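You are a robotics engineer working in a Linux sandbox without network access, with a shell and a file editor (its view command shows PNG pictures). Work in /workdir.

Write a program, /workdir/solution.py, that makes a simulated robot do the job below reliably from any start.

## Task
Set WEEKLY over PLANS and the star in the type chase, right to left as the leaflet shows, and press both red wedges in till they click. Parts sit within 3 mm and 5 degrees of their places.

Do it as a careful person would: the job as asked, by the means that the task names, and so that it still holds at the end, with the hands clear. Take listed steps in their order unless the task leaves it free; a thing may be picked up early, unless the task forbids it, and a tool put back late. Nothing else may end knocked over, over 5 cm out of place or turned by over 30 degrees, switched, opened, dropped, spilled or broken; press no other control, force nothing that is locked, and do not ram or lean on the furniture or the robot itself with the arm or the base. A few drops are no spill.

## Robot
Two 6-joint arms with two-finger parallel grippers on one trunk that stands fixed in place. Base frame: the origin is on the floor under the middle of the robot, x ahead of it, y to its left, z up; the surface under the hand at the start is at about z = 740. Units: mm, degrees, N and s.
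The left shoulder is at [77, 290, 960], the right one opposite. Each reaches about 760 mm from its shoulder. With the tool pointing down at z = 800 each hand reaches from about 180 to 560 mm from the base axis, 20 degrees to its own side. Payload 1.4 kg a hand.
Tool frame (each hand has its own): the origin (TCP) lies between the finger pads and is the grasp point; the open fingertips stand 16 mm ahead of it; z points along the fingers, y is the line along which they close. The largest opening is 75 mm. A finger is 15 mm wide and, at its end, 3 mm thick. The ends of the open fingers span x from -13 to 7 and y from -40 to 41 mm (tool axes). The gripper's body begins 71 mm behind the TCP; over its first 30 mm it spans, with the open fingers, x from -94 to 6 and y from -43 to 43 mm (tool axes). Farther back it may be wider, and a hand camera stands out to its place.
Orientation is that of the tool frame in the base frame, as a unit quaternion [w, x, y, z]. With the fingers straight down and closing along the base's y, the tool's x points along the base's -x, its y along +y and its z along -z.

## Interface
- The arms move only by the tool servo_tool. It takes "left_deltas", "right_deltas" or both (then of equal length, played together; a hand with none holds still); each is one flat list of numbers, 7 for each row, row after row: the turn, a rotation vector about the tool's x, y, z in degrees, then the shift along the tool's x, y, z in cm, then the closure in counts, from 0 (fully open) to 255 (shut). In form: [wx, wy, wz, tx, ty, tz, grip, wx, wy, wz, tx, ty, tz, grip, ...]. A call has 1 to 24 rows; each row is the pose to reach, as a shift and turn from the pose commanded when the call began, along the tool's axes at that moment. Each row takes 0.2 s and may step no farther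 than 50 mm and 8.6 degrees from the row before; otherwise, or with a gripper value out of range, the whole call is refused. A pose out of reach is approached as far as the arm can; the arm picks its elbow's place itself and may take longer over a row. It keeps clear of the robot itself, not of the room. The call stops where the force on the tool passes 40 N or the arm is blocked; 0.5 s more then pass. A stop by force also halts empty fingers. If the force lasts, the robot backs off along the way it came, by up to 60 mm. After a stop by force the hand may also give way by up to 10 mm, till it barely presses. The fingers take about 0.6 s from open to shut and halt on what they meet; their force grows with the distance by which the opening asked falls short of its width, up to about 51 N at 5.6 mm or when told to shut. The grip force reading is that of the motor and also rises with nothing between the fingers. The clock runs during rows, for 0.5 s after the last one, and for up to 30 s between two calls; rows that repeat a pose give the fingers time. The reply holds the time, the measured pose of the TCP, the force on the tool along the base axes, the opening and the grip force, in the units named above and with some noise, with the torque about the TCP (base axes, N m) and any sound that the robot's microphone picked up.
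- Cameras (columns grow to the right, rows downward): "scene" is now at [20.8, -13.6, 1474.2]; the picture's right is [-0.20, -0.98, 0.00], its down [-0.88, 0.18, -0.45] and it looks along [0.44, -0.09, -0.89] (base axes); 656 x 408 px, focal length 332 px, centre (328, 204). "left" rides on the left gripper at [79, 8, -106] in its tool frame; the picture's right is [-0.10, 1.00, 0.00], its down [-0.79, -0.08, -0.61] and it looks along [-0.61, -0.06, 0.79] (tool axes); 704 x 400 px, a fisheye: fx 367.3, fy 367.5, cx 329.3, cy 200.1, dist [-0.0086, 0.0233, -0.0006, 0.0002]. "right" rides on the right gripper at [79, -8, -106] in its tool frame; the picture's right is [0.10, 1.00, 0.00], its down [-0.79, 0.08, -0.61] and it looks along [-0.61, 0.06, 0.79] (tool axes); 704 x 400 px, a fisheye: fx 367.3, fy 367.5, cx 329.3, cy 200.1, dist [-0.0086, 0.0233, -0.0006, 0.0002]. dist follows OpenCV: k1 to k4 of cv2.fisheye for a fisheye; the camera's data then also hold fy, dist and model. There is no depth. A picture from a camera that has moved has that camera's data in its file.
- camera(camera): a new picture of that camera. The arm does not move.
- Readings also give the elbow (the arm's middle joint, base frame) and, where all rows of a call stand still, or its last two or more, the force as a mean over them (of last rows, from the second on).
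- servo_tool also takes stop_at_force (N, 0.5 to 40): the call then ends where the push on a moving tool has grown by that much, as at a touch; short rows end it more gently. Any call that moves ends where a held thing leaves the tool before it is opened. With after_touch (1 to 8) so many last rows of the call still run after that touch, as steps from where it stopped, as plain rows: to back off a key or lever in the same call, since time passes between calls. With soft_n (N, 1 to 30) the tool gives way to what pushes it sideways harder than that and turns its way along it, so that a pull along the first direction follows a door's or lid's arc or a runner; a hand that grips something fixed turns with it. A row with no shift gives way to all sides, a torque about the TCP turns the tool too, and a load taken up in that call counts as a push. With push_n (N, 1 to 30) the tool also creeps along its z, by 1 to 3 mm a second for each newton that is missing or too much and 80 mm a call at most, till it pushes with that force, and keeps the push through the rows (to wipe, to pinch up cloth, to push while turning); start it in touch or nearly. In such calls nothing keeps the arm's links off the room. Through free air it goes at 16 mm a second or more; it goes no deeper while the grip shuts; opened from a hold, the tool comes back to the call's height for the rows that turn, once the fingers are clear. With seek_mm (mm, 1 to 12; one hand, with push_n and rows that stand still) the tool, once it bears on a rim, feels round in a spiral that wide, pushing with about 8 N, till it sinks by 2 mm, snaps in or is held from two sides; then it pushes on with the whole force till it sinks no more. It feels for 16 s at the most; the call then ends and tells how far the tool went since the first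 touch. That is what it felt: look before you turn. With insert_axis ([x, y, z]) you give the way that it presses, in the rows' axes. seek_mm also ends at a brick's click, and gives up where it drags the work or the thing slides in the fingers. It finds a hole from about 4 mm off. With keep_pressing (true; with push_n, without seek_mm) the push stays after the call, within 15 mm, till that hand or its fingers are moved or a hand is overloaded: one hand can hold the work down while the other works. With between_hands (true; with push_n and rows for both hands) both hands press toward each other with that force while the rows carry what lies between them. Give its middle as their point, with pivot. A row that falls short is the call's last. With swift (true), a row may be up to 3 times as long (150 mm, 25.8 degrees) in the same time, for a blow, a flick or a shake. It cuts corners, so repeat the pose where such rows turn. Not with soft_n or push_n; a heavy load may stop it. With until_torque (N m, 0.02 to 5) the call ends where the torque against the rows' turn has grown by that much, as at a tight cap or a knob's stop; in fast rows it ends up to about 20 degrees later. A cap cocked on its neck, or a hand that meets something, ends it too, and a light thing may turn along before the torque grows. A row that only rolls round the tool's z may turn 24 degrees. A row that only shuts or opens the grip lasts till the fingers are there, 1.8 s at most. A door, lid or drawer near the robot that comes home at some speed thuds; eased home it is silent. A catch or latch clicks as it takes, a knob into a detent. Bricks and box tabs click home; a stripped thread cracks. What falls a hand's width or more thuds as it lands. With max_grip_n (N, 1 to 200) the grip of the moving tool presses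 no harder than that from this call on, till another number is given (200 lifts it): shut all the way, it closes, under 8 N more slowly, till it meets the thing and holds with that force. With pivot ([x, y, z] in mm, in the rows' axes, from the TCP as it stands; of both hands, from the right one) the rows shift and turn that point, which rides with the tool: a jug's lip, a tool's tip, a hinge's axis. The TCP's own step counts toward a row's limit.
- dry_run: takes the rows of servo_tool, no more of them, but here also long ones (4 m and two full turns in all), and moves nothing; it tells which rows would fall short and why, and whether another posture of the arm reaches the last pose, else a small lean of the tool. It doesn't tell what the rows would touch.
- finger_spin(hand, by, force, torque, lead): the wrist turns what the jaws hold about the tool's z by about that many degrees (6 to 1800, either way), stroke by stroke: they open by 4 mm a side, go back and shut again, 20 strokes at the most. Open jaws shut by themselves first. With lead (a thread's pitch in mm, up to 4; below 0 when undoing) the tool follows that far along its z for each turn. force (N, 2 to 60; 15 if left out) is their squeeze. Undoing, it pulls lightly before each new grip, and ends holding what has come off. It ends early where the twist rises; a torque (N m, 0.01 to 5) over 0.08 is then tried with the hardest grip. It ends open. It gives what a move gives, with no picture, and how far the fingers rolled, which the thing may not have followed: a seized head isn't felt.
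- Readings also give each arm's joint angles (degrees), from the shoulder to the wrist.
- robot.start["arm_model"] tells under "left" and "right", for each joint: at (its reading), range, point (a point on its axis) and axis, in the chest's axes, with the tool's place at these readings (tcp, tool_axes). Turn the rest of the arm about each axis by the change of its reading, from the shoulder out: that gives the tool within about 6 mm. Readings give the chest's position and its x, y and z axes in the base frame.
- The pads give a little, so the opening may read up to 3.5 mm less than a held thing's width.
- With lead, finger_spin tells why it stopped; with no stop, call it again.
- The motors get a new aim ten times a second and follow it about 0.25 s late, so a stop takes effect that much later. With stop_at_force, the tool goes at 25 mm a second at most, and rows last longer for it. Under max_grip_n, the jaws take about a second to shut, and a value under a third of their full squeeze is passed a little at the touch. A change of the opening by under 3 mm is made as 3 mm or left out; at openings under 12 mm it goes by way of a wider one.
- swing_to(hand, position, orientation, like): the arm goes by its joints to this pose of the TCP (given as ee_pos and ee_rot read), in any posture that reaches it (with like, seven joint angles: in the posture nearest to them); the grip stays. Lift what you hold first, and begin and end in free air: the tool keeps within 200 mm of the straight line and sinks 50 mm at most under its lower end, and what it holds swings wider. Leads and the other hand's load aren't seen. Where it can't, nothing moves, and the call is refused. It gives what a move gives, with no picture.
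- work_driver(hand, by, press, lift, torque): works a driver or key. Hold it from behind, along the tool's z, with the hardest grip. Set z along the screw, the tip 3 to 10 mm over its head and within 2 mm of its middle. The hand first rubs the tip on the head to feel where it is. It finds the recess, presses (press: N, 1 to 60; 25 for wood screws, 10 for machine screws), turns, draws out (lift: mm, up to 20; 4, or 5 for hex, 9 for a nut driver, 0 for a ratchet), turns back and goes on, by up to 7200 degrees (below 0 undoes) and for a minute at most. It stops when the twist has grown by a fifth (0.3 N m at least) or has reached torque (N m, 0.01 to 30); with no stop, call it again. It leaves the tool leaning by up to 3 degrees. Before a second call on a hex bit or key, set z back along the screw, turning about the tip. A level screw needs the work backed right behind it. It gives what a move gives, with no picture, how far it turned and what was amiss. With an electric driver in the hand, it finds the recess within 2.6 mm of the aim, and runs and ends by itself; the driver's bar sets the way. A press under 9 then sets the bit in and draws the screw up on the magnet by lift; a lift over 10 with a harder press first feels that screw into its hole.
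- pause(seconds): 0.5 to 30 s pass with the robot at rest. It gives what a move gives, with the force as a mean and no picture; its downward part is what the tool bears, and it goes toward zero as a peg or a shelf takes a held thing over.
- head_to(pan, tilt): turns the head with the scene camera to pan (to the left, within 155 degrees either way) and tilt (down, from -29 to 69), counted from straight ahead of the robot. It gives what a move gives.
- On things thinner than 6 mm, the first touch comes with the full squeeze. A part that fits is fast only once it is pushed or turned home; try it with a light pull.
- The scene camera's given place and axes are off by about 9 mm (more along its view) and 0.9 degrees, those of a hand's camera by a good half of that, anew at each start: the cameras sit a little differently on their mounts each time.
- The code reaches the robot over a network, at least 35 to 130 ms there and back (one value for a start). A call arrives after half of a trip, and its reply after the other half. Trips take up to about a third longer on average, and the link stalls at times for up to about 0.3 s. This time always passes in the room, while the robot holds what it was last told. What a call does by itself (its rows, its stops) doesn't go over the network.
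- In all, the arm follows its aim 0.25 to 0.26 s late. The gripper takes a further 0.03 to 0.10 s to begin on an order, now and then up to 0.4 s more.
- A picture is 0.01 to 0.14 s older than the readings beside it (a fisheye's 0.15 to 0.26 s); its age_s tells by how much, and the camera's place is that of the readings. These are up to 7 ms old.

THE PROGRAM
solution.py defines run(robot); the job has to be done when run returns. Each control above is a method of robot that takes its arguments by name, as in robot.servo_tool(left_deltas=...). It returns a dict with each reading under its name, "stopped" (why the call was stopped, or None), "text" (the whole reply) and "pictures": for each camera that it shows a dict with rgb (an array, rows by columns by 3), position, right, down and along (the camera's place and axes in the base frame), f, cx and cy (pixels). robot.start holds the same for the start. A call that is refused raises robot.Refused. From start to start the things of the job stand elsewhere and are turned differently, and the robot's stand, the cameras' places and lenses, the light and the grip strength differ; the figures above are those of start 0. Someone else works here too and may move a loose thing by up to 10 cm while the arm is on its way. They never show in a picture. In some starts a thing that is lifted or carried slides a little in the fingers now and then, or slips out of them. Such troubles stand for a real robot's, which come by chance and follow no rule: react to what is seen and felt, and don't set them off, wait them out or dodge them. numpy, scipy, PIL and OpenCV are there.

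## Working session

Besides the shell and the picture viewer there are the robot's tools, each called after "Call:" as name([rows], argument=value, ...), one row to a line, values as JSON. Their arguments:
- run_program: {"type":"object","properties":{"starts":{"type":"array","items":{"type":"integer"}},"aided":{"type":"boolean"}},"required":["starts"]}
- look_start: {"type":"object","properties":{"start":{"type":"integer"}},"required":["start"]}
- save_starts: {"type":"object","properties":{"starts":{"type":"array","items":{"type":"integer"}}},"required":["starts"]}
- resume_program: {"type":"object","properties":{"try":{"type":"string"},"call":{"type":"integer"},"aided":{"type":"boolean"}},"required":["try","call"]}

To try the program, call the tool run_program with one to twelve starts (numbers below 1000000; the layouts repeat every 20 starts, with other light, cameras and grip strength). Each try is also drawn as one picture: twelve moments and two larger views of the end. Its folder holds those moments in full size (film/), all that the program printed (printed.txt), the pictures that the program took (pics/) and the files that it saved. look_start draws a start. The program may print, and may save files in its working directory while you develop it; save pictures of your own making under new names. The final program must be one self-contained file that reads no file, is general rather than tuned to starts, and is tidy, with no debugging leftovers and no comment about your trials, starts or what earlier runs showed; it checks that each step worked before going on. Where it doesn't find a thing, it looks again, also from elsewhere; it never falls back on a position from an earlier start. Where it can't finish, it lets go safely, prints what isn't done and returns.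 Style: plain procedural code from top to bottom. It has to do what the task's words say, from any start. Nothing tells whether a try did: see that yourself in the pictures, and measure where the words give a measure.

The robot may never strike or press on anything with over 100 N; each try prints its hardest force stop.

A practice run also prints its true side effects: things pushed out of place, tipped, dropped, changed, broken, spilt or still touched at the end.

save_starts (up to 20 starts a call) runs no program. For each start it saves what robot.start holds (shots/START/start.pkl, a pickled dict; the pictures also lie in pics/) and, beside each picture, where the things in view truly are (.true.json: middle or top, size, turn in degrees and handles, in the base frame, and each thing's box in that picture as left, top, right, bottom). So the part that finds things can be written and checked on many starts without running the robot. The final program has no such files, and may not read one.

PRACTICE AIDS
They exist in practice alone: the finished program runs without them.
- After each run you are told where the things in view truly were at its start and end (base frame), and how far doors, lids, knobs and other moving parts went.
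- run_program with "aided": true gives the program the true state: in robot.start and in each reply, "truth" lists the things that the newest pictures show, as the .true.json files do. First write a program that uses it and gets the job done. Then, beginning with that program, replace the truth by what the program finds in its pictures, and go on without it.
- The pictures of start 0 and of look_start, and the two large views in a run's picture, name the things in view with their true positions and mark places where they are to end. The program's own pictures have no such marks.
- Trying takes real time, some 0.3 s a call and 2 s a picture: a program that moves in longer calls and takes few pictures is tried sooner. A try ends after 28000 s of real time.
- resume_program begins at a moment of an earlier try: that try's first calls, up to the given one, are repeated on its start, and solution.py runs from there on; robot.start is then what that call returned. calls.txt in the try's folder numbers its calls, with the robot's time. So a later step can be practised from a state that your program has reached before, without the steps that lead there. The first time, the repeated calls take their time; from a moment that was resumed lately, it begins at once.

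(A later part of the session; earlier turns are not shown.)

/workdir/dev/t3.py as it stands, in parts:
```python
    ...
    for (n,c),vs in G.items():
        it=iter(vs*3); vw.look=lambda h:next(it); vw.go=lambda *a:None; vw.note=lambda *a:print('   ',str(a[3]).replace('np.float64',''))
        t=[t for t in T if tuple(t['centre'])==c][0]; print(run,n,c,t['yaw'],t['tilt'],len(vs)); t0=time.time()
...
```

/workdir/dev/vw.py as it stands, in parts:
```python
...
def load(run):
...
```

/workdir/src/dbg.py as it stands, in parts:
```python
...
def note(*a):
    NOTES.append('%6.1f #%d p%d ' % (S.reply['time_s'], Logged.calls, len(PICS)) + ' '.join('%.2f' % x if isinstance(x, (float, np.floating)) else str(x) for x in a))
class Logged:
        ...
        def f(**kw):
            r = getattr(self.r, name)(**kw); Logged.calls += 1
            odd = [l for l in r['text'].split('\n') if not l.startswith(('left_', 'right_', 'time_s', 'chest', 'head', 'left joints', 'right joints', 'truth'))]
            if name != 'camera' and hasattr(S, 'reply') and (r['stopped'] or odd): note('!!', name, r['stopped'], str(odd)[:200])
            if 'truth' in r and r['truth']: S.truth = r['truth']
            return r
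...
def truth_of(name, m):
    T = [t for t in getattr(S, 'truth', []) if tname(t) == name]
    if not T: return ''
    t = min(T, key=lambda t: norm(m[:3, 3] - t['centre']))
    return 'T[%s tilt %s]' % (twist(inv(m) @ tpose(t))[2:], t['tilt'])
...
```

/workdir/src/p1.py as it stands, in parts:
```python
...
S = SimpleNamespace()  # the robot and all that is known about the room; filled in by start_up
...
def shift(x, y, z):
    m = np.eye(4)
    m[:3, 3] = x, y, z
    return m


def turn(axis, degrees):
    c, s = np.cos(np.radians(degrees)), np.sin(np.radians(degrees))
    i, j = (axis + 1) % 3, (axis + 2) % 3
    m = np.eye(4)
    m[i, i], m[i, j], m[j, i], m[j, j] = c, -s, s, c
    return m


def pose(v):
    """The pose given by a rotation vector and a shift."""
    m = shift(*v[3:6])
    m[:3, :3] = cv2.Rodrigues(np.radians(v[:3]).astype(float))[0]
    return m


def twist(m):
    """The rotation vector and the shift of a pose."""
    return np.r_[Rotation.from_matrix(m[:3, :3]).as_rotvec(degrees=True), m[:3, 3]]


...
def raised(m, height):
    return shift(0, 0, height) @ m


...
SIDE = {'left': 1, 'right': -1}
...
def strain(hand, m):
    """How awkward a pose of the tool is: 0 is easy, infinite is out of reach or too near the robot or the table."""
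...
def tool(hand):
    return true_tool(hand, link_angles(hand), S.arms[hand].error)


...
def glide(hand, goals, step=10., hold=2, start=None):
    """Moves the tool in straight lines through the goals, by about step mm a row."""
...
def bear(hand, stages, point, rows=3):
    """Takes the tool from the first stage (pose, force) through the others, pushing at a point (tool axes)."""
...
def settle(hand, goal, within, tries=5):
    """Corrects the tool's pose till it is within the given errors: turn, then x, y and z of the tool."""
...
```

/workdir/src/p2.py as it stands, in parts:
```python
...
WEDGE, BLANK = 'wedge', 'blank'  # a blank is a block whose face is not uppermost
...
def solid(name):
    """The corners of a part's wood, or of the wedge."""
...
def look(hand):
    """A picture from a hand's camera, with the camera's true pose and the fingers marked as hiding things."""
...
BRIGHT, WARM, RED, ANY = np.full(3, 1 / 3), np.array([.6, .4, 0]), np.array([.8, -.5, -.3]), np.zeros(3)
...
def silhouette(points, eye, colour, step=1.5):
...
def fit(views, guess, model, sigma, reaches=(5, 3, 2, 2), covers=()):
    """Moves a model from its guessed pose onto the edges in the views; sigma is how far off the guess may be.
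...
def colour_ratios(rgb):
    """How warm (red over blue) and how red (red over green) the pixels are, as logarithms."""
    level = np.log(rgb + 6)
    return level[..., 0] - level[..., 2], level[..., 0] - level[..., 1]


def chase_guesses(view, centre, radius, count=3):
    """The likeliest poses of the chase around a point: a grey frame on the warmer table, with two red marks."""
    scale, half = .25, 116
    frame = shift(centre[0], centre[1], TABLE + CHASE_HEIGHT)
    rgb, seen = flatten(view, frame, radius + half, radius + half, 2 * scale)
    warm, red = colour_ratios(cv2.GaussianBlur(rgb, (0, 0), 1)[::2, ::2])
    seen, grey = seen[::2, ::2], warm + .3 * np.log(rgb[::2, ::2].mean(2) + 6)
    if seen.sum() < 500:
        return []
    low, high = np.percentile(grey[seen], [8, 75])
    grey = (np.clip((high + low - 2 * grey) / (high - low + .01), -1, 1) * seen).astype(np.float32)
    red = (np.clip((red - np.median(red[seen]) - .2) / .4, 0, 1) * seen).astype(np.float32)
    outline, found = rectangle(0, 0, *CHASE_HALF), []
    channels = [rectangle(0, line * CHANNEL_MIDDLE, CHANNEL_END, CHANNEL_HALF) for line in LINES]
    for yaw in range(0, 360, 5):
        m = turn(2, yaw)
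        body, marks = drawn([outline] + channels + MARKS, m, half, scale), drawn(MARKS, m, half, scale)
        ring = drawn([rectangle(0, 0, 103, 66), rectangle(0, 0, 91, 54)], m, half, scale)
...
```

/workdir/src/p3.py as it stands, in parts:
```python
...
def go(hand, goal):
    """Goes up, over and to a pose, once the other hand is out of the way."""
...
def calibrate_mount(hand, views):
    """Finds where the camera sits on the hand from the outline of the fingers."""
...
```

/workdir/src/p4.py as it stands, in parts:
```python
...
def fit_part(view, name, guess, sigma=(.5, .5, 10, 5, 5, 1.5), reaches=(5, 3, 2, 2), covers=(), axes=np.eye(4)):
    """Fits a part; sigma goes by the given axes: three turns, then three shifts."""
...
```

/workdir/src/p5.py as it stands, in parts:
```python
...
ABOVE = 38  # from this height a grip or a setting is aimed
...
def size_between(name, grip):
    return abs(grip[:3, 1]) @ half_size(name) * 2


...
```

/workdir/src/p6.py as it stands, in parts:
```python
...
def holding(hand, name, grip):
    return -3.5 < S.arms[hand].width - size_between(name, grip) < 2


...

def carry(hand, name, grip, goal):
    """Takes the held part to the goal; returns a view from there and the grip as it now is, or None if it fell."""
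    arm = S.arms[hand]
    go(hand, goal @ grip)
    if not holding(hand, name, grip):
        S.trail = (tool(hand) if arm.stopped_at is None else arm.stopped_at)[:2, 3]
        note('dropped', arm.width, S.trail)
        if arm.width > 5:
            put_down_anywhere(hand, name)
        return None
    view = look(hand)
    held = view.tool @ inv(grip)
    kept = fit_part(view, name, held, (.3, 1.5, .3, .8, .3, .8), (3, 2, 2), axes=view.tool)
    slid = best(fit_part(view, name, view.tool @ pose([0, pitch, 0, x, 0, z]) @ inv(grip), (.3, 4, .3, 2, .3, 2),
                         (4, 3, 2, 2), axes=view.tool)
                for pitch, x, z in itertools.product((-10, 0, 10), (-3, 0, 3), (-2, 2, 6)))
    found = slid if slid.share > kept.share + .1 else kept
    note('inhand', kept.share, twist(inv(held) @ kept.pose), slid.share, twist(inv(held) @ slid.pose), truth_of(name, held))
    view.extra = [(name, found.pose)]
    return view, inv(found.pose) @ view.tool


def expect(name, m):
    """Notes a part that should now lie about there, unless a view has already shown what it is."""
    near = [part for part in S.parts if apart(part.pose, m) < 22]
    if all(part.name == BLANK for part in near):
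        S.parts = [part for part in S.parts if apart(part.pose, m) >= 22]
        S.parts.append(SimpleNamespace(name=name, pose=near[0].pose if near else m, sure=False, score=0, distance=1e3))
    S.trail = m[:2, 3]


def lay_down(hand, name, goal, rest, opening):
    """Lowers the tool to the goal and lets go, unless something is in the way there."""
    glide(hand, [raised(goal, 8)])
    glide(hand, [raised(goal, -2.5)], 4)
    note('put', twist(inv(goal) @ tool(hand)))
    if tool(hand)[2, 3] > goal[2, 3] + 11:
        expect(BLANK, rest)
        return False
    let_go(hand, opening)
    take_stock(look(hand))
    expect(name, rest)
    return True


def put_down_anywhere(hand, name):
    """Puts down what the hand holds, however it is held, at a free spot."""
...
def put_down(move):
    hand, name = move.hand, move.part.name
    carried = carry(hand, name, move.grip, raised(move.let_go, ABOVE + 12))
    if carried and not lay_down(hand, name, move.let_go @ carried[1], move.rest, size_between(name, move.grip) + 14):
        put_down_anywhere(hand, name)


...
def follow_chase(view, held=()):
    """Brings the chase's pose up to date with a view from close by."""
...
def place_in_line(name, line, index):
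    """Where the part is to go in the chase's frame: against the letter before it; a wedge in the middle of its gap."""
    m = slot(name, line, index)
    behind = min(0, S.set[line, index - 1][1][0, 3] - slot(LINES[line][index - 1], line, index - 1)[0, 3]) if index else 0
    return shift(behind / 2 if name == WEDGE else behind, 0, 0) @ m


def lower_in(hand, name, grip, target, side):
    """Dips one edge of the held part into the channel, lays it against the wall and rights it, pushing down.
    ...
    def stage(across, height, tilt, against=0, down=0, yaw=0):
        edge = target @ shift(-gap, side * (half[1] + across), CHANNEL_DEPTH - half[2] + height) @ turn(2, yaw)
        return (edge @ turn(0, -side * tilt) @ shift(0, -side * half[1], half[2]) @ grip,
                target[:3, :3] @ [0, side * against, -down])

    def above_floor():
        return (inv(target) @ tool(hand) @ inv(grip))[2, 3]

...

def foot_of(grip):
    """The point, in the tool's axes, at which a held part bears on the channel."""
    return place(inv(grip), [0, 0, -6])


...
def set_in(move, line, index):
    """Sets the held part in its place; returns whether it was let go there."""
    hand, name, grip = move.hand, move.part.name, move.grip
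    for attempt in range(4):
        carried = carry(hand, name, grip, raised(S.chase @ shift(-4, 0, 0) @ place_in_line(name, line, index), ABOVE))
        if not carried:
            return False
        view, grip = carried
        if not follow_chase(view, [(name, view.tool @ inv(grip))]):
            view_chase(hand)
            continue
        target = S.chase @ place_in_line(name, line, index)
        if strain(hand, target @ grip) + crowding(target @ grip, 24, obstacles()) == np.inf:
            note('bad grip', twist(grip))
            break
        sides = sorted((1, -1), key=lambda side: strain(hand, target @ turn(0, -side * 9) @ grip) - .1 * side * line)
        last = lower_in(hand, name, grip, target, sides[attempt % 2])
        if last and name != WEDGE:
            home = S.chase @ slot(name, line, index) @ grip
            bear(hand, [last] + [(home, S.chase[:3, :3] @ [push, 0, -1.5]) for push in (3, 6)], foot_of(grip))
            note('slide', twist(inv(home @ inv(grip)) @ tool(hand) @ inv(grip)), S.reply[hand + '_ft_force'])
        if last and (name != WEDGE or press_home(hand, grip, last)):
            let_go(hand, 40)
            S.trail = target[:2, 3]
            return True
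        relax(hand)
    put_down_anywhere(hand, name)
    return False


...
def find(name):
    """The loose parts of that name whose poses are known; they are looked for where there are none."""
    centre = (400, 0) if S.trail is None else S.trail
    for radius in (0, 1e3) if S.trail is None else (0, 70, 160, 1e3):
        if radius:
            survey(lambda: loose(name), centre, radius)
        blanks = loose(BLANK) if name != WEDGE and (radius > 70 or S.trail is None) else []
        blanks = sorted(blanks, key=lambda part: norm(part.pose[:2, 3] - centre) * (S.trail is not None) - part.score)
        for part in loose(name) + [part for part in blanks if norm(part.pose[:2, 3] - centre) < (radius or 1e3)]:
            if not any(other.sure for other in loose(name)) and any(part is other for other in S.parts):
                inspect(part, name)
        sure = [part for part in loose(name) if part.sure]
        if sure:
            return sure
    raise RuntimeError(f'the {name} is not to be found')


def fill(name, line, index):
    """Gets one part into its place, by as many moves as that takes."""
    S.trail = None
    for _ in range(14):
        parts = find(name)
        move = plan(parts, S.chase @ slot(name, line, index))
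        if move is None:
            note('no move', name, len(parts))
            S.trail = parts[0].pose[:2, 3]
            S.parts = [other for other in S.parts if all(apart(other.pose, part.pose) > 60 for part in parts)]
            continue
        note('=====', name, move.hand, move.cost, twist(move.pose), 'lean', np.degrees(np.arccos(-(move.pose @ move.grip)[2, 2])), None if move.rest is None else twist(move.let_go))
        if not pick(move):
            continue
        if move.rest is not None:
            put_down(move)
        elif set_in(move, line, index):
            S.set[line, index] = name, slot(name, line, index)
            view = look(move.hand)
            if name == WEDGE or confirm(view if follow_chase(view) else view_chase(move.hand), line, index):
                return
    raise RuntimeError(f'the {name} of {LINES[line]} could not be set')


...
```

View /workdir/v/a.png

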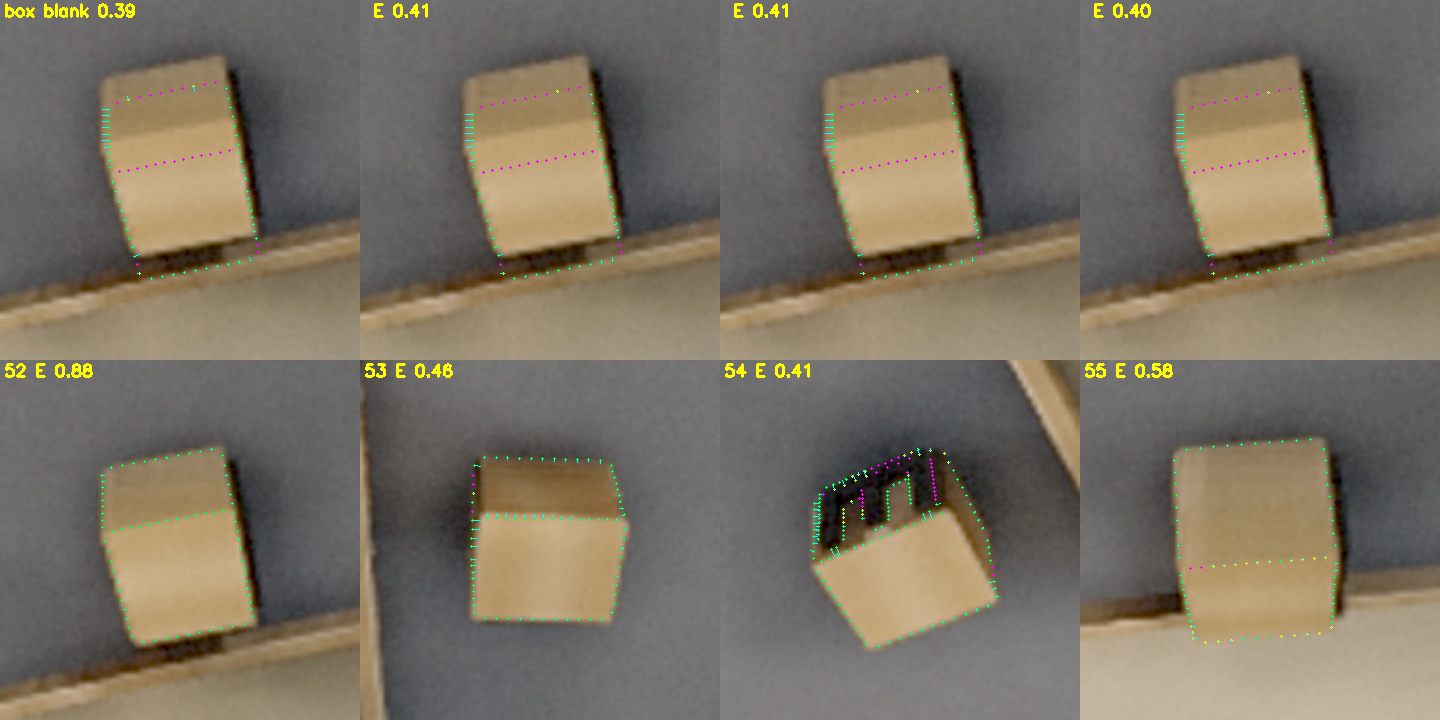

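```bash
cd /workdir; sed -n '/#555 .*=====/,/#585/p' runs/014_start7/notes.txt | sed 's/np.float64//g' | cut -c8-200 | head -18; grep -h inhand runs/014_*/notes.txt | awk '{print}' | python3 -c "
import sys,re
for l in sys.stdin:
    v=[float(x) for x in re.findall(r'-?\d+\.\d*',l.split('inhand')[1])]
    if v[7]>v[0]+.1: print(l[8:170].rstrip())
"; grep -h settle runs/014_*/notes.txt | cut -c8-200 | head -30
```

```text
#555 p111 ===== wedge left 2.75 [ -0.1   0.4 104.  390.  217.4 756.7] lean 12.29 None
#557 p112 sight 0.66 [ 0.5  0.1 -0.4 -0.8 -0.2 -0.1] T[[-179.7    0.9   -1.9   -0.5] tilt 0]
#559 p112 down [ 0.4  0.1  0.  -0.4  0.   0.1]
#560 p112 grip 23.10 [ 0.3  0.1  0.1 -0.4 -0.1  0.4]
#564 p113 inhand 0.36 [-0.  -0.8  0.   1.3  0.3 -0.2] 0.59 [-0.   1.2  0.   3.7 -0.   2.1] T[[-179.7   -1.4   -1.6   -0.4] tilt 0]
#564 p113 chase 0.57 66.68 [ 0.1  0.1 -0.1 -0.2  0.9 -0.8] [0.2 0.2 0.3]
#565 p113 over [ 0.1  0.  -0.2 -1.   0.5 -1.3]
#566 p113 home [ -2.9   0.2   1.   -5.4 -18.5  11.4] [-4.2, 7.5, 8.7]
#567 p113 wiggled [-0.8  1.1  0.1 -6.  -8.1 11.9] [5.3, -3.8, 7.4]
#571 p114 inhand 0.58 [-0.  -0.6 -0.   0.2 -0.   0.1] 0.60 [-0.  -1.9 -0.  -0.1 -0.  -0.2] T[[-179.8   -5.7   -1.9   -2.5] tilt 1]
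#571 p114 chase 0.56 66.90 [ 0.1  0.   0.   0.3  0.3 -0.4] [0.2 0.2 0.3]
#575 p114 settle [ 1.5 -0.5 -0.3 -5.5 -3.2 -4.2] [ 0.   0.  -1.4  0.  -0.4  0. ] [-0.  -0.1  0.2 -0.1  0.   0. ] [-0.   0.5  2.3 -0.2 -1.1  0. ]
#576 p114 settle [ 1.5 -0.5 -0.3 -5.6 -3.  -4.4] [ 0.   0.  -1.4  0.  -0.3  0. ] [ 0.   0.2 -0.3  0.2  0.   0.1] [-0.  -0.   2.6 -0.3 -1.  -0.1]
#577 p114 settle [ 1.6 -0.6 -0.2 -5.6 -3.3 -4.7] [ 0.   0.  -1.4  0.  -0.4  0. ] [-0.  -0.2  0.4 -0.2 -0.  -0. ] [-0.   0.1  2.2  0.1 -1.1 -0. ]
#577 p114 over [-1.5  0.5  0.2  5.6  3.4  4.4]
#578 p114 home [-0.1 -0.8 -0.4  2.2 -0.4  3. ] [4.7, -5.0, 4.7]
#579 p114 press 12 [-0.   0.8  0.4  2.4  0.6 -2.6] [2.0, -1.9, 14.0]
#580 p114 !! servo_tool None ['heard: snap']
380 p75 inhand 0.28 [-0.   0.5  0.   0.1 -0.1  0.4] 0.44 [ -0.  -11.1   0.   -0.9  -0.    2.8] T[[-179.4   -1.9   -0.1   -0.2] tilt 0]
406 p80 inhand 0.17 [-0.  -0.3 -0.   0.1 -0.  -0. ] 0.32 [ 0.   8.5 -0.  -7.5 -0.1 -3.6] T[[179.8  -8.1  -0.5  -4.7] tilt 9]
432 p85 inhand 0.11 [-0.   0.1  0.  -0.3  0.2  0. ] 0.51 [ 0.  -0.2  0.1  1.   0.7 -2.5] T[[179.5  -2.2   1.1  -3.2] tilt 1]
162 p41 inhand 0.07 [-0.  -0.4  0.  -0.3 -0.1 -0.3] 0.42 [ 0.1 -1.7  0.   1.7 -0.4  1.4] T[[-0.3  5.2  0.2 -0.4] tilt 2]
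206 p47 inhand 0.34 [-0.  -1.6  0.  -1.1 -0.1  0.2] 0.50 [ 0.  -1.7 -0.1 -0.9 -0.8  4.6] T[[-0.6 -2.6 -3.9 -0.5] tilt 2]
189 p50 inhand 0.32 [ 0.1 -0.3  0.  -0.8  0.3  0.2] 0.57 [ 0.  -5.  -0.   3.5 -0.   9.7] T[[118.7   0.   -0.3   0.2] tilt 92]
133 p41 inhand 0.16 [-0.1  0.  -0.   0.  -0.  -0.1] 0.70 [-0.9 -0.   0.   0.  -2.3 -0.5] T[[ 0.3  0.1 -4.4 -2. ] tilt 1]
222 p56 inhand 0.26 [-0.1  3.7 -0.  -1.3  0.1  0.4] 0.37 [-0.   0.6  0.1 -1.6  0.1  0.8] T[[ 0.8 -7.  -0.7 -1.4] tilt 1]
377 p80 inhand 0.07 [-0.   0.  -0.  -0.1 -0.1 -0. ] 0.45 [-0.1  1.4 -0.  -2.3 -0.  -0.3] T[[ 0.6 -7.8 -1.4 -2. ] tilt 2]
430 p89 inhand 0.09 [-0.   0.4  0.   0.6  0.2 -0.5] 0.58 [ 0.   0.3  0.  -1.8  0.1 -3.8] T[[126.   -1.2  -3.   -2.1] tilt 91]
542 p109 inhand 0.38 [ 0.  -0.5  0.1  1.   0.1  0.6] 0.56 [0.  0.6 0.  2.2 0.2 1.7] T[[-179.1   -3.1   -0.2   -1. ] tilt 1]
564 p113 inhand 0.36 [-0.  -0.8  0.   1.3  0.3 -0.2] 0.59 [-0.   1.2  0.   3.7 -0.   2.1] T[[-179.7   -1.4   -1.6   -0.4] tilt 0]
#231 p51 settle [-0.3  0.2 -0.   1.8 -0.6  1.7] [ 0.   0.   0.3  0.  -0.3  0. ] [ 0.   0.2 -0.3  0.3 -0.1 -0. ] [ 0.  -0.1  1.2 -0.2 -0.9 -0.1]
#232 p51 settle [-0.4  0.1 -0.   1.5 -0.9  1.4] [ 0.   0.   0.   0.3 -0.3  0. ] [-0.1 -0.1  0.1 -0.   0.1  0. ] [ 0.1 -0.   0.1  1.  -1.1 -0.1]
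#268 p56 settle [ 0.6  0.1 -0.   0.6 -2.4 -3.3] [ 0.  -0.8  0.   0.  -0.2  0. ] [-0.  -1.2 -0.   0.  -0.3 -0.1] [ 0.1 -1.1 -0.1 -0.1 -0.7 -0.2]
#331 p65 settle [-0.1  0.6  0.1  2.1 -0.7  1.6] [ 0.   0.   0.4  0.  -0.2  0. ] [-0.1 -0.1  0.3 -0.2  0.1 -0. ] [ 0.   0.1  0.6  0.1 -1.  -0. ]
#147 p38 settle [ 0.2  0.3 -0.2  1.1 -0.4  2.3] [0.  0.3 0.  0.  0.  0.2] [-0.1  0.1 -0.1  0.1 -0.   0.4] [ 0.1  1.5  0.1 -0.2 -0.3  0.6]
#166 p41 settle [ 0.5 -0.3 -0.  -1.6  1.1  1.1] [ 0.   0.   0.  -0.4  0.2  0. ] [ 0.   0.1 -0.2 -0.2  0.4 -0. ] [ 0.  -0.1  0.1 -0.9  0.6  0.4]
#233 p51 settle [-0.6 -0.2  0.   0.7  0.5  2.2] [ 0.   0.4  0.   0.  -0.4  0. ] [-0. -0.  0. -0. -0.  0.] [-0.   1.6 -0.2  0.  -1.   0.1]
#234 p51 settle [-0.6 -0.2  0.1  0.7  0.5  2.1] [ 0.   0.3  0.   0.  -0.3  0. ] [-0. -0.  0. -0. -0.  0.] [-0.   1.6 -0.2  0.  -1.   0. ]
#115 p37 settle [-0.4 -0.3  0.1 -1.1  2.7 -1.2] [ 0.  -0.3  0.  -0.5  0.   0. ] [ 0.1 -0.5 -0.2 -0.4  0.1  0. ] [-0.1 -1.3 -0.  -0.8 -0.4 -0.4]
#215 p55 settle [ 0.2 -0.5  0.2 -2.4 -0.3  0.1] [ 0.   0.   0.  -0.6  0.   0. ] [ 0.  -0.   0.1 -0.5 -0.1 -0.1] [-0.1  0.1 -0.2 -0.8  0.1 -0.3]
#299 p67 settle [-0.1 -0.5  0.1  0.4  0.5 -1.9] [ 0.  -0.2  0.   0.   0.   0. ] [ 0.1 -0.1  0.1 -0.  -0.1 -0.1] [ 0.  -1.7 -0.1 -0.1 -0.3 -0.3]
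#575 p114 settle [ 1.5 -0.5 -0.3 -5.5 -3.2 -4.2] [ 0.   0.  -1.4  0.  -0.4  0. ] [-0.  -0.1  0.2 -0.1  0.   0. ] [-0.   0.5  2.3 -0.2 -1.1  0. ]
#576 p114 settle [ 1.5 -0.5 -0.3 -5.6 -3.  -4.4] [ 0.   0.  -1.4  0.  -0.3  0. ] [ 0.   0.2 -0.3  0.2  0.   0.1] [-0.  -0.   2.6 -0.3 -1.  -0.1]
#577 p114 settle [ 1.6 -0.6 -0.2 -5.6 -3.3 -4.7] [ 0.   0.  -1.4  0.  -0.4  0. ] [-0.  -0.2  0.4 -0.2 -0.  -0. ] [-0.   0.1  2.2  0.1 -1.1 -0. ]
```

```bash
cd /workdir; export OMP_NUM_THREADS=1; python3 dev/vw.py 014_start7 41,56,80,113 3 "(200,100,470,290)" f
```

```text
(no output)
```

View /workdir/v/a.png

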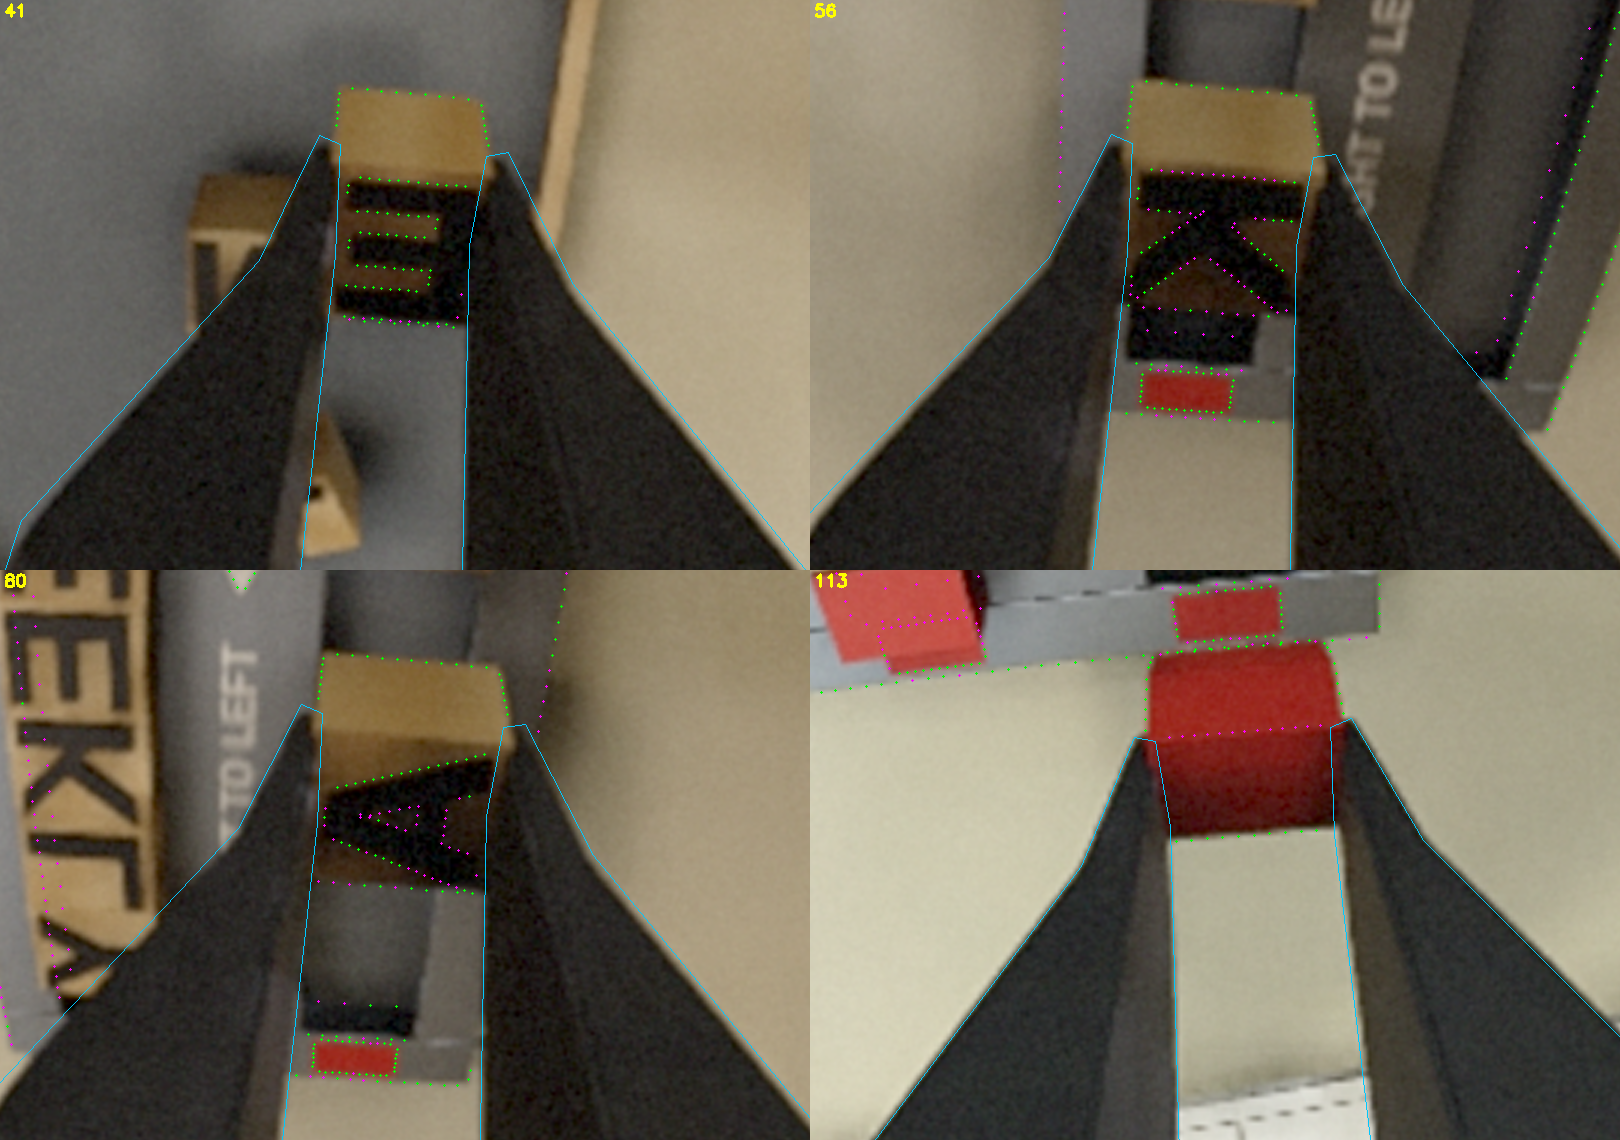

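```bash
cd /workdir; export OMP_NUM_THREADS=1; grep -h " cal " runs/014_*/notes.txt runs/010_*/notes.txt | cut -c8-220; cat > dev/t6.py <<'E'
exec(open('/workdir/dev/vw.py').read().split("if __name__")[0])
for run in sys.argv[1:]:
  V=load(run)
  for hand in SIDE:
    arm=S.arms[hand]; final=arm.mount
    idx=[i for i in range(1,len(V)) if getattr(V[i],'hand','')==hand]
    cal=[V[i] for i in idx[:8]]
    calibrate_mount(hand,cal); m1=arm.mount
    held=[v for v in (V[i] for i in idx[8:]) if v.width<26][:8]
    calibrate_mount(hand,held); m2=arm.mount
    tip=lambda m: (inv(final)@shift(0,0,8))[:3,3]-(inv(m)@shift(0,0,8))[:3,3]
    print(run,hand,'given',tip(arm.given_mount),'fingers',tip(m1),'held',tip(m2),len(held))
E
python3 dev/t6.py 014_start7 014_start0 014_start10 014_start18 010_start1/
```

```text
#24 p10 cal left 7 0.99 [  0.1   0.6   0.1  -2.9   0.7  -4.    0.1  -0.7  -0.  -11.5  -5.8   1.6] [-0.1 -0.4 -0.1 -0.2  1.6 -1.2] [  0.    0.  -41.8 414.4 -50.5 760. ]
#45 p19 cal right 8 0.84 [  0.1   1.3   0.5  -0.6   1.9  -6.3  -0.   -0.8  -0.    0.  -10.9   4.6] [ 0.  -0.2  0.4 -0.2  2.4  4.3] [  0.    0.  -41.2 406.5 -47.8 760. ]
#25 p10 cal left 8 1.43 [ 0.1  1.   0.5  4.3  1.  -3.8  0.1 -0.4 -0.  20.1 -6.4  2.6] [-0.5  0.3 -0.4  1.9 -5.9 -5.9] [  0.    0.   39.7 379.   -8.3 760. ]
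#46 p19 cal right 8 0.92 [ 0.2  1.   0.9 -1.8 -1.6 -0.9 -0.1 -1.1  0.  -3.2  3.3  3.3] [ 0.5 -0.  -0.2  2.  -1.   1.8] [  0.    0.   39.1 381.2  -6.6 760. ]
#23 p10 cal left 7 0.80 [ 0.1  1.3 -0.3  2.7 -0.6  1.3  0.2 -1.1 -0.   9.8  1.8 -2.4] [-0.1  0.8  0.7 -4.6 -0.7 -4.5] [  0.    0.  144.8 487.7 -89.9 760. ]
#44 p19 cal right 8 1.56 [ 0.2  1.4  0.2  1.6 -0.1 -1.  -0.2 -1.4  0.   7.8 -1.1  0. ] [-0.4 -0.   0.2 -3.9 -3.9  2.8] [  0.    0.  144.1 486.3 -88.1 760. ]
#25 p10 cal left 8 0.67 [ 0.2  0.9 -0.3  0.1 -3.1  1.   0.  -0.5  0.  -0.6  8.8  0.2] [ 0.3  0.1  0.1 -6.3  3.5 -1. ] [  0.    0.  169.7 371.3 -50.4 760. ]
#45 p19 cal right 8 1.04 [ 0.2  0.8  0.4 -0.5 -0.1  0.1 -0.  -0.9  0.  -0.  -0.4  1.3] [ 0.1 -0.1  0.1 -2.4  3.8  2.6] [  0.    0.  169.2 375.9 -50.1 760. ]
#25 p10 cal left 8 1.08 [ 0.1  0.9  0.2 -2.7 -0.7 -2.8 -0.  -0.5 -0.  -9.8 -0.9  4.1] [ 0.4  0.3 -0.   3.5 -1.2  0.2] [  0.    0.  -55.7 388.1 -29.8 760. ]
#45 p19 cal right 8 1.21 [ 0.2  1.   0.9  3.6 -0.8 -1.8 -0.  -0.9  0.  19.2  0.3  0.8] [-0.3  0.   0.1  1.8  1.1  6.8] [  0.    0.  -55.8 389.1 -27.5 760. ]
#25 p10 cal left 8 1.47 [ 0.1  0.9  0.4  4.4  0.9 -3.7  0.1 -0.5 -0.  20.6 -6.1  1.5] [-0.5  0.3 -0.4  1.9 -5.7 -5.8] [  0.    0.   39.8 379.   -7.8 760. ]
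#45 p19 cal right 8 0.88 [ 0.2  0.9  0.7 -1.5 -1.7 -1.  -0.1 -1.   0.  -3.2  3.4  2.2] [ 0.5 -0.1 -0.2  1.8 -1.   1.8] [  0.    0.   39.  381.4  -6.6 760. ]
014_start7 left given [ 6.03 -2.73  1.1 ] fingers [-0.11  0.33  1.47] held [-0.12  0.3   1.34] 8
014_start7 right given [ 2.69 -3.58 -2.59] fingers [ 0.31 -0.69  0.5 ] held [ 0.31 -0.72  0.47] 8
014_start0 left given [ 1.26 -1.8   1.17] fingers [ 0.16 -0.02  0.9 ] held [0.16 0.   0.87] 8
014_start0 right given [ 0.62 -2.31 -4.3 ] fingers [0.77 1.3  1.86] held [0.79 1.31 1.75] 8
014_start10 left given [-2.6   4.52  5.86] fingers [-0.97  1.01  1.76] held [-0.9   1.01  1.67] 5
014_start10 right given [-1.93  2.1  -1.79] fingers [ 0.64 -0.16  0.88] held [ 0.66 -0.13  0.84] 3
014_start18 left given [2.53 0.31 4.56] fingers [-0.41  0.59  1.27] held [-0.46  0.6   1.12] 1
014_start18 right given [ 3.94  2.96 -2.79] fingers [0.73 1.21 1.81] held [0.78 1.17 1.9 ] 2Traceback (most recent call last):
  File "/workdir/dev/t6.py", line 3, in <module>
    V=load(run)
  File "<string>", line 6, in load
IndexError: list index out of range
```

```bash
cd /workdir/src; cat ../dev/t3.py; python3 - <<'E'
s=open('p6.py').read()
old=s[s.index('def carry('):s.index('def expect(')]
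new='''def carry(hand, name, grip, goal):
    """Takes the held part to the goal; returns whether it is still held as it was."""
    arm = S.arms[hand]
    go(hand, goal @ grip)
    if holding(hand, name, grip):
        return True
    S.trail = (tool(hand) if arm.stopped_at is None else arm.stopped_at)[:2, 3]
    note('dropped', arm.width, S.trail, truth_of(name, tool(hand)))
    if arm.width > 5:
        put_down_anywhere(hand, name)
    return False


def grip_seen(view, name, grip):
    """The grip on an upright part as the view shows it; the part may have slid in the fingers."""
    held = view.tool @ inv(grip)
    if name == WEDGE:  # all that shows of it is where the red ends
        red = np.clip(colour_ratios(cv2.GaussianBlur(view.rgb, (0, 0), .7))[1], .3, .9)
        view = SimpleNamespace(**{**vars(view), 'light': np.dstack([red] * 3)})
        fits = [fit([view], shift(*view.tool[:3, 0] * x) @ held, lambda _, eye: silhouette(solid(WEDGE), eye, BRIGHT),
                    (.2, .5, .2, 2, .5, 1.5), (5, 3, 2, 2)) for x in (0, -3, 3, -6, 6)]
    else:
        fits = [fit_part(view, name, held, (.3, 1.5, .3, .8, .3, .8), (3, 2, 2), axes=view.tool)]
        fits += [fit_part(view, name, view.tool @ pose([0, pitch, 0, x, 0, z]) @ inv(grip), (.3, 4, .3, 2, .3, 2),
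                          (4, 3, 2, 2), axes=view.tool)
                 for pitch, x, z in itertools.product((-10, 0, 10), (-3, 0, 3), (-2, 2, 6))]
    found = max(fits, key=lambda f: f.share + .1 * (f is fits[0]))
    note('inhand', fits[0].share, twist(inv(held) @ fits[0].pose), found.share, twist(inv(held) @ found.pose), truth_of(name, held))
    return inv(found.pose) @ view.tool if found.share > .25 else grip


'''
s=s.replace(old,new)
s=s.replace("""    carried = carry(hand, name, move.grip, raised(move.let_go, ABOVE + 12))
    if carried and not lay_down(hand, name, move.let_go @ carried[1], move.rest, size_between(name, move.grip) + 14):
        put_down_anywhere(hand, name)
""","""    if carry(hand, name, move.grip, raised(move.let_go, ABOVE + 12)):
        if not lay_down(hand, name, move.let_go @ move.grip, move.rest, size_between(name, move.grip) + 14):
            put_down_anywhere(hand, name)
""")
s=s.replace("glide(hand, [raised(goal, -2.5)], 4)","glide(hand, [raised(goal, -3.5)], 4)")
old=s[s.index('    def above_floor():'):s.index('def foot_of(')]
new='''    def offset():
        return (inv(target) @ tool(hand) @ inv(grip))[:3, 3]

    over, dipped, seated = stage(-4, 4, 9), stage(-4, -3, 9, 0, 3.5), stage(0, -10, 0, 0, 5)
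    glide(hand, [stage(-4, 17, 9)[0], over[0]])
    settle(hand, over[0], (.7, 1.5, 1.5, 2.5), 3)
    note('over', twist(inv(over[0]) @ tool(hand)))
    if not bear(hand, [over, dipped], foot_of(grip), 4) or offset()[2] > 16:
        return None
    on_rim = offset()[2]
    note('dip', twist(inv(target) @ tool(hand) @ inv(grip)), S.reply[hand + '_ft_force'])
    laying = [dipped, stage(0, -3.5, 9, 6.5, 1.5), stage(0, -5, 5, 6, 3), stage(0, -10, 1, 3, 5)]
    rocking = [seated] + [stage(0, -10, 0, against, 6, yaw)
                          for against, yaw in ((1, 2.5), (1, -2.5), (-2, -2.5), (-2, 2.5))]
    for stages, least in (laying, 6.5), (rocking, 4 if name == WEDGE else 5.5):
        moved = bear(hand, stages + [seated], foot_of(grip))
        note('home' if stages is laying else 'wiggled', twist(inv(target) @ tool(hand) @ inv(grip)), on_rim - offset()[2], S.reply[hand + '_ft_force'])
        if not moved or abs(offset()[1]) > 5:
            return None
        if on_rim - offset()[2] > least:
            return seated


'''
s=s.replace(old,new)
old=s[s.index("        carried = carry(hand, name, grip, raised(S.chase"):s.index("        if not follow_chase(view, [(name")]
new='''        if not carry(hand, name, grip, raised(S.chase @ shift(-4, 0, 0) @ place_in_line(name, line, index), ABOVE)):
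            return False
        view = look(hand)
        grip = grip_seen(view, name, grip)
        view.extra = [(name, view.tool @ inv(grip))]
'''
s=s.replace(old,new)
s=s.replace("""        sides = sorted((1, -1), key=lambda side: strain(hand, target @ turn(0, -side * 9) @ grip) - .1 * side * line)
        last = lower_in(hand, name, grip, target, sides[attempt % 2])
""","""        side = min((line, -line), key=lambda s: strain(hand, target @ turn(0, -s * 9) @ grip) + 3 * (s == side))
        last = lower_in(hand, name, grip, target, side)
""").replace("""    hand, name, grip = move.hand, move.part.name, move.grip
    for attempt in range(4):""","""    hand, name, grip, side = move.hand, move.part.name, move.grip, None
    for _ in range(3):""")
s=s.replace("""    raise RuntimeError(f'the {name} is not to be found')
""","""    return []
""")
s=s.replace("""        parts = find(name)
        move = plan""","""        parts = find(name) or find(name)
        if not parts:
            raise RuntimeError(f'the {name} is not to be found')
        move = plan""")
open('p6.py','w').write(s)
E
```

```text
from vw import *
import vw
for run in ('009_start7','009_start10','009_start18','009_start12'):
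    V=load(run); T,S.chase=pickle.load(open(f'/workdir/runs/{run}/truth.pkl','rb')); G={}
    for i in range(18,len(V)):
        v=V[i]; map_table(v)
        if isinstance(getattr(v,'extra',0),tuple): G.setdefault((v.extra[1],tuple(v.extra[2])),[]).append(v)
    for (n,c),vs in G.items():
        it=iter(vs*3); vw.look=lambda h:next(it); vw.go=lambda *a:None; vw.note=lambda *a:print('   ',str(a[3]).replace('np.float64',''))
        t=[t for t in T if tuple(t['centre'])==c][0]; print(run,n,c,t['yaw'],t['tilt'],len(vs)); t0=time.time()
        inspect(SimpleNamespace(pose=shift(*c),name=n if n==WEDGE else BLANK),n)
        if S.parts: print('  ->',twist(S.parts[-1].pose),round(time.time()-t0,1))
        S.parts=[]
```

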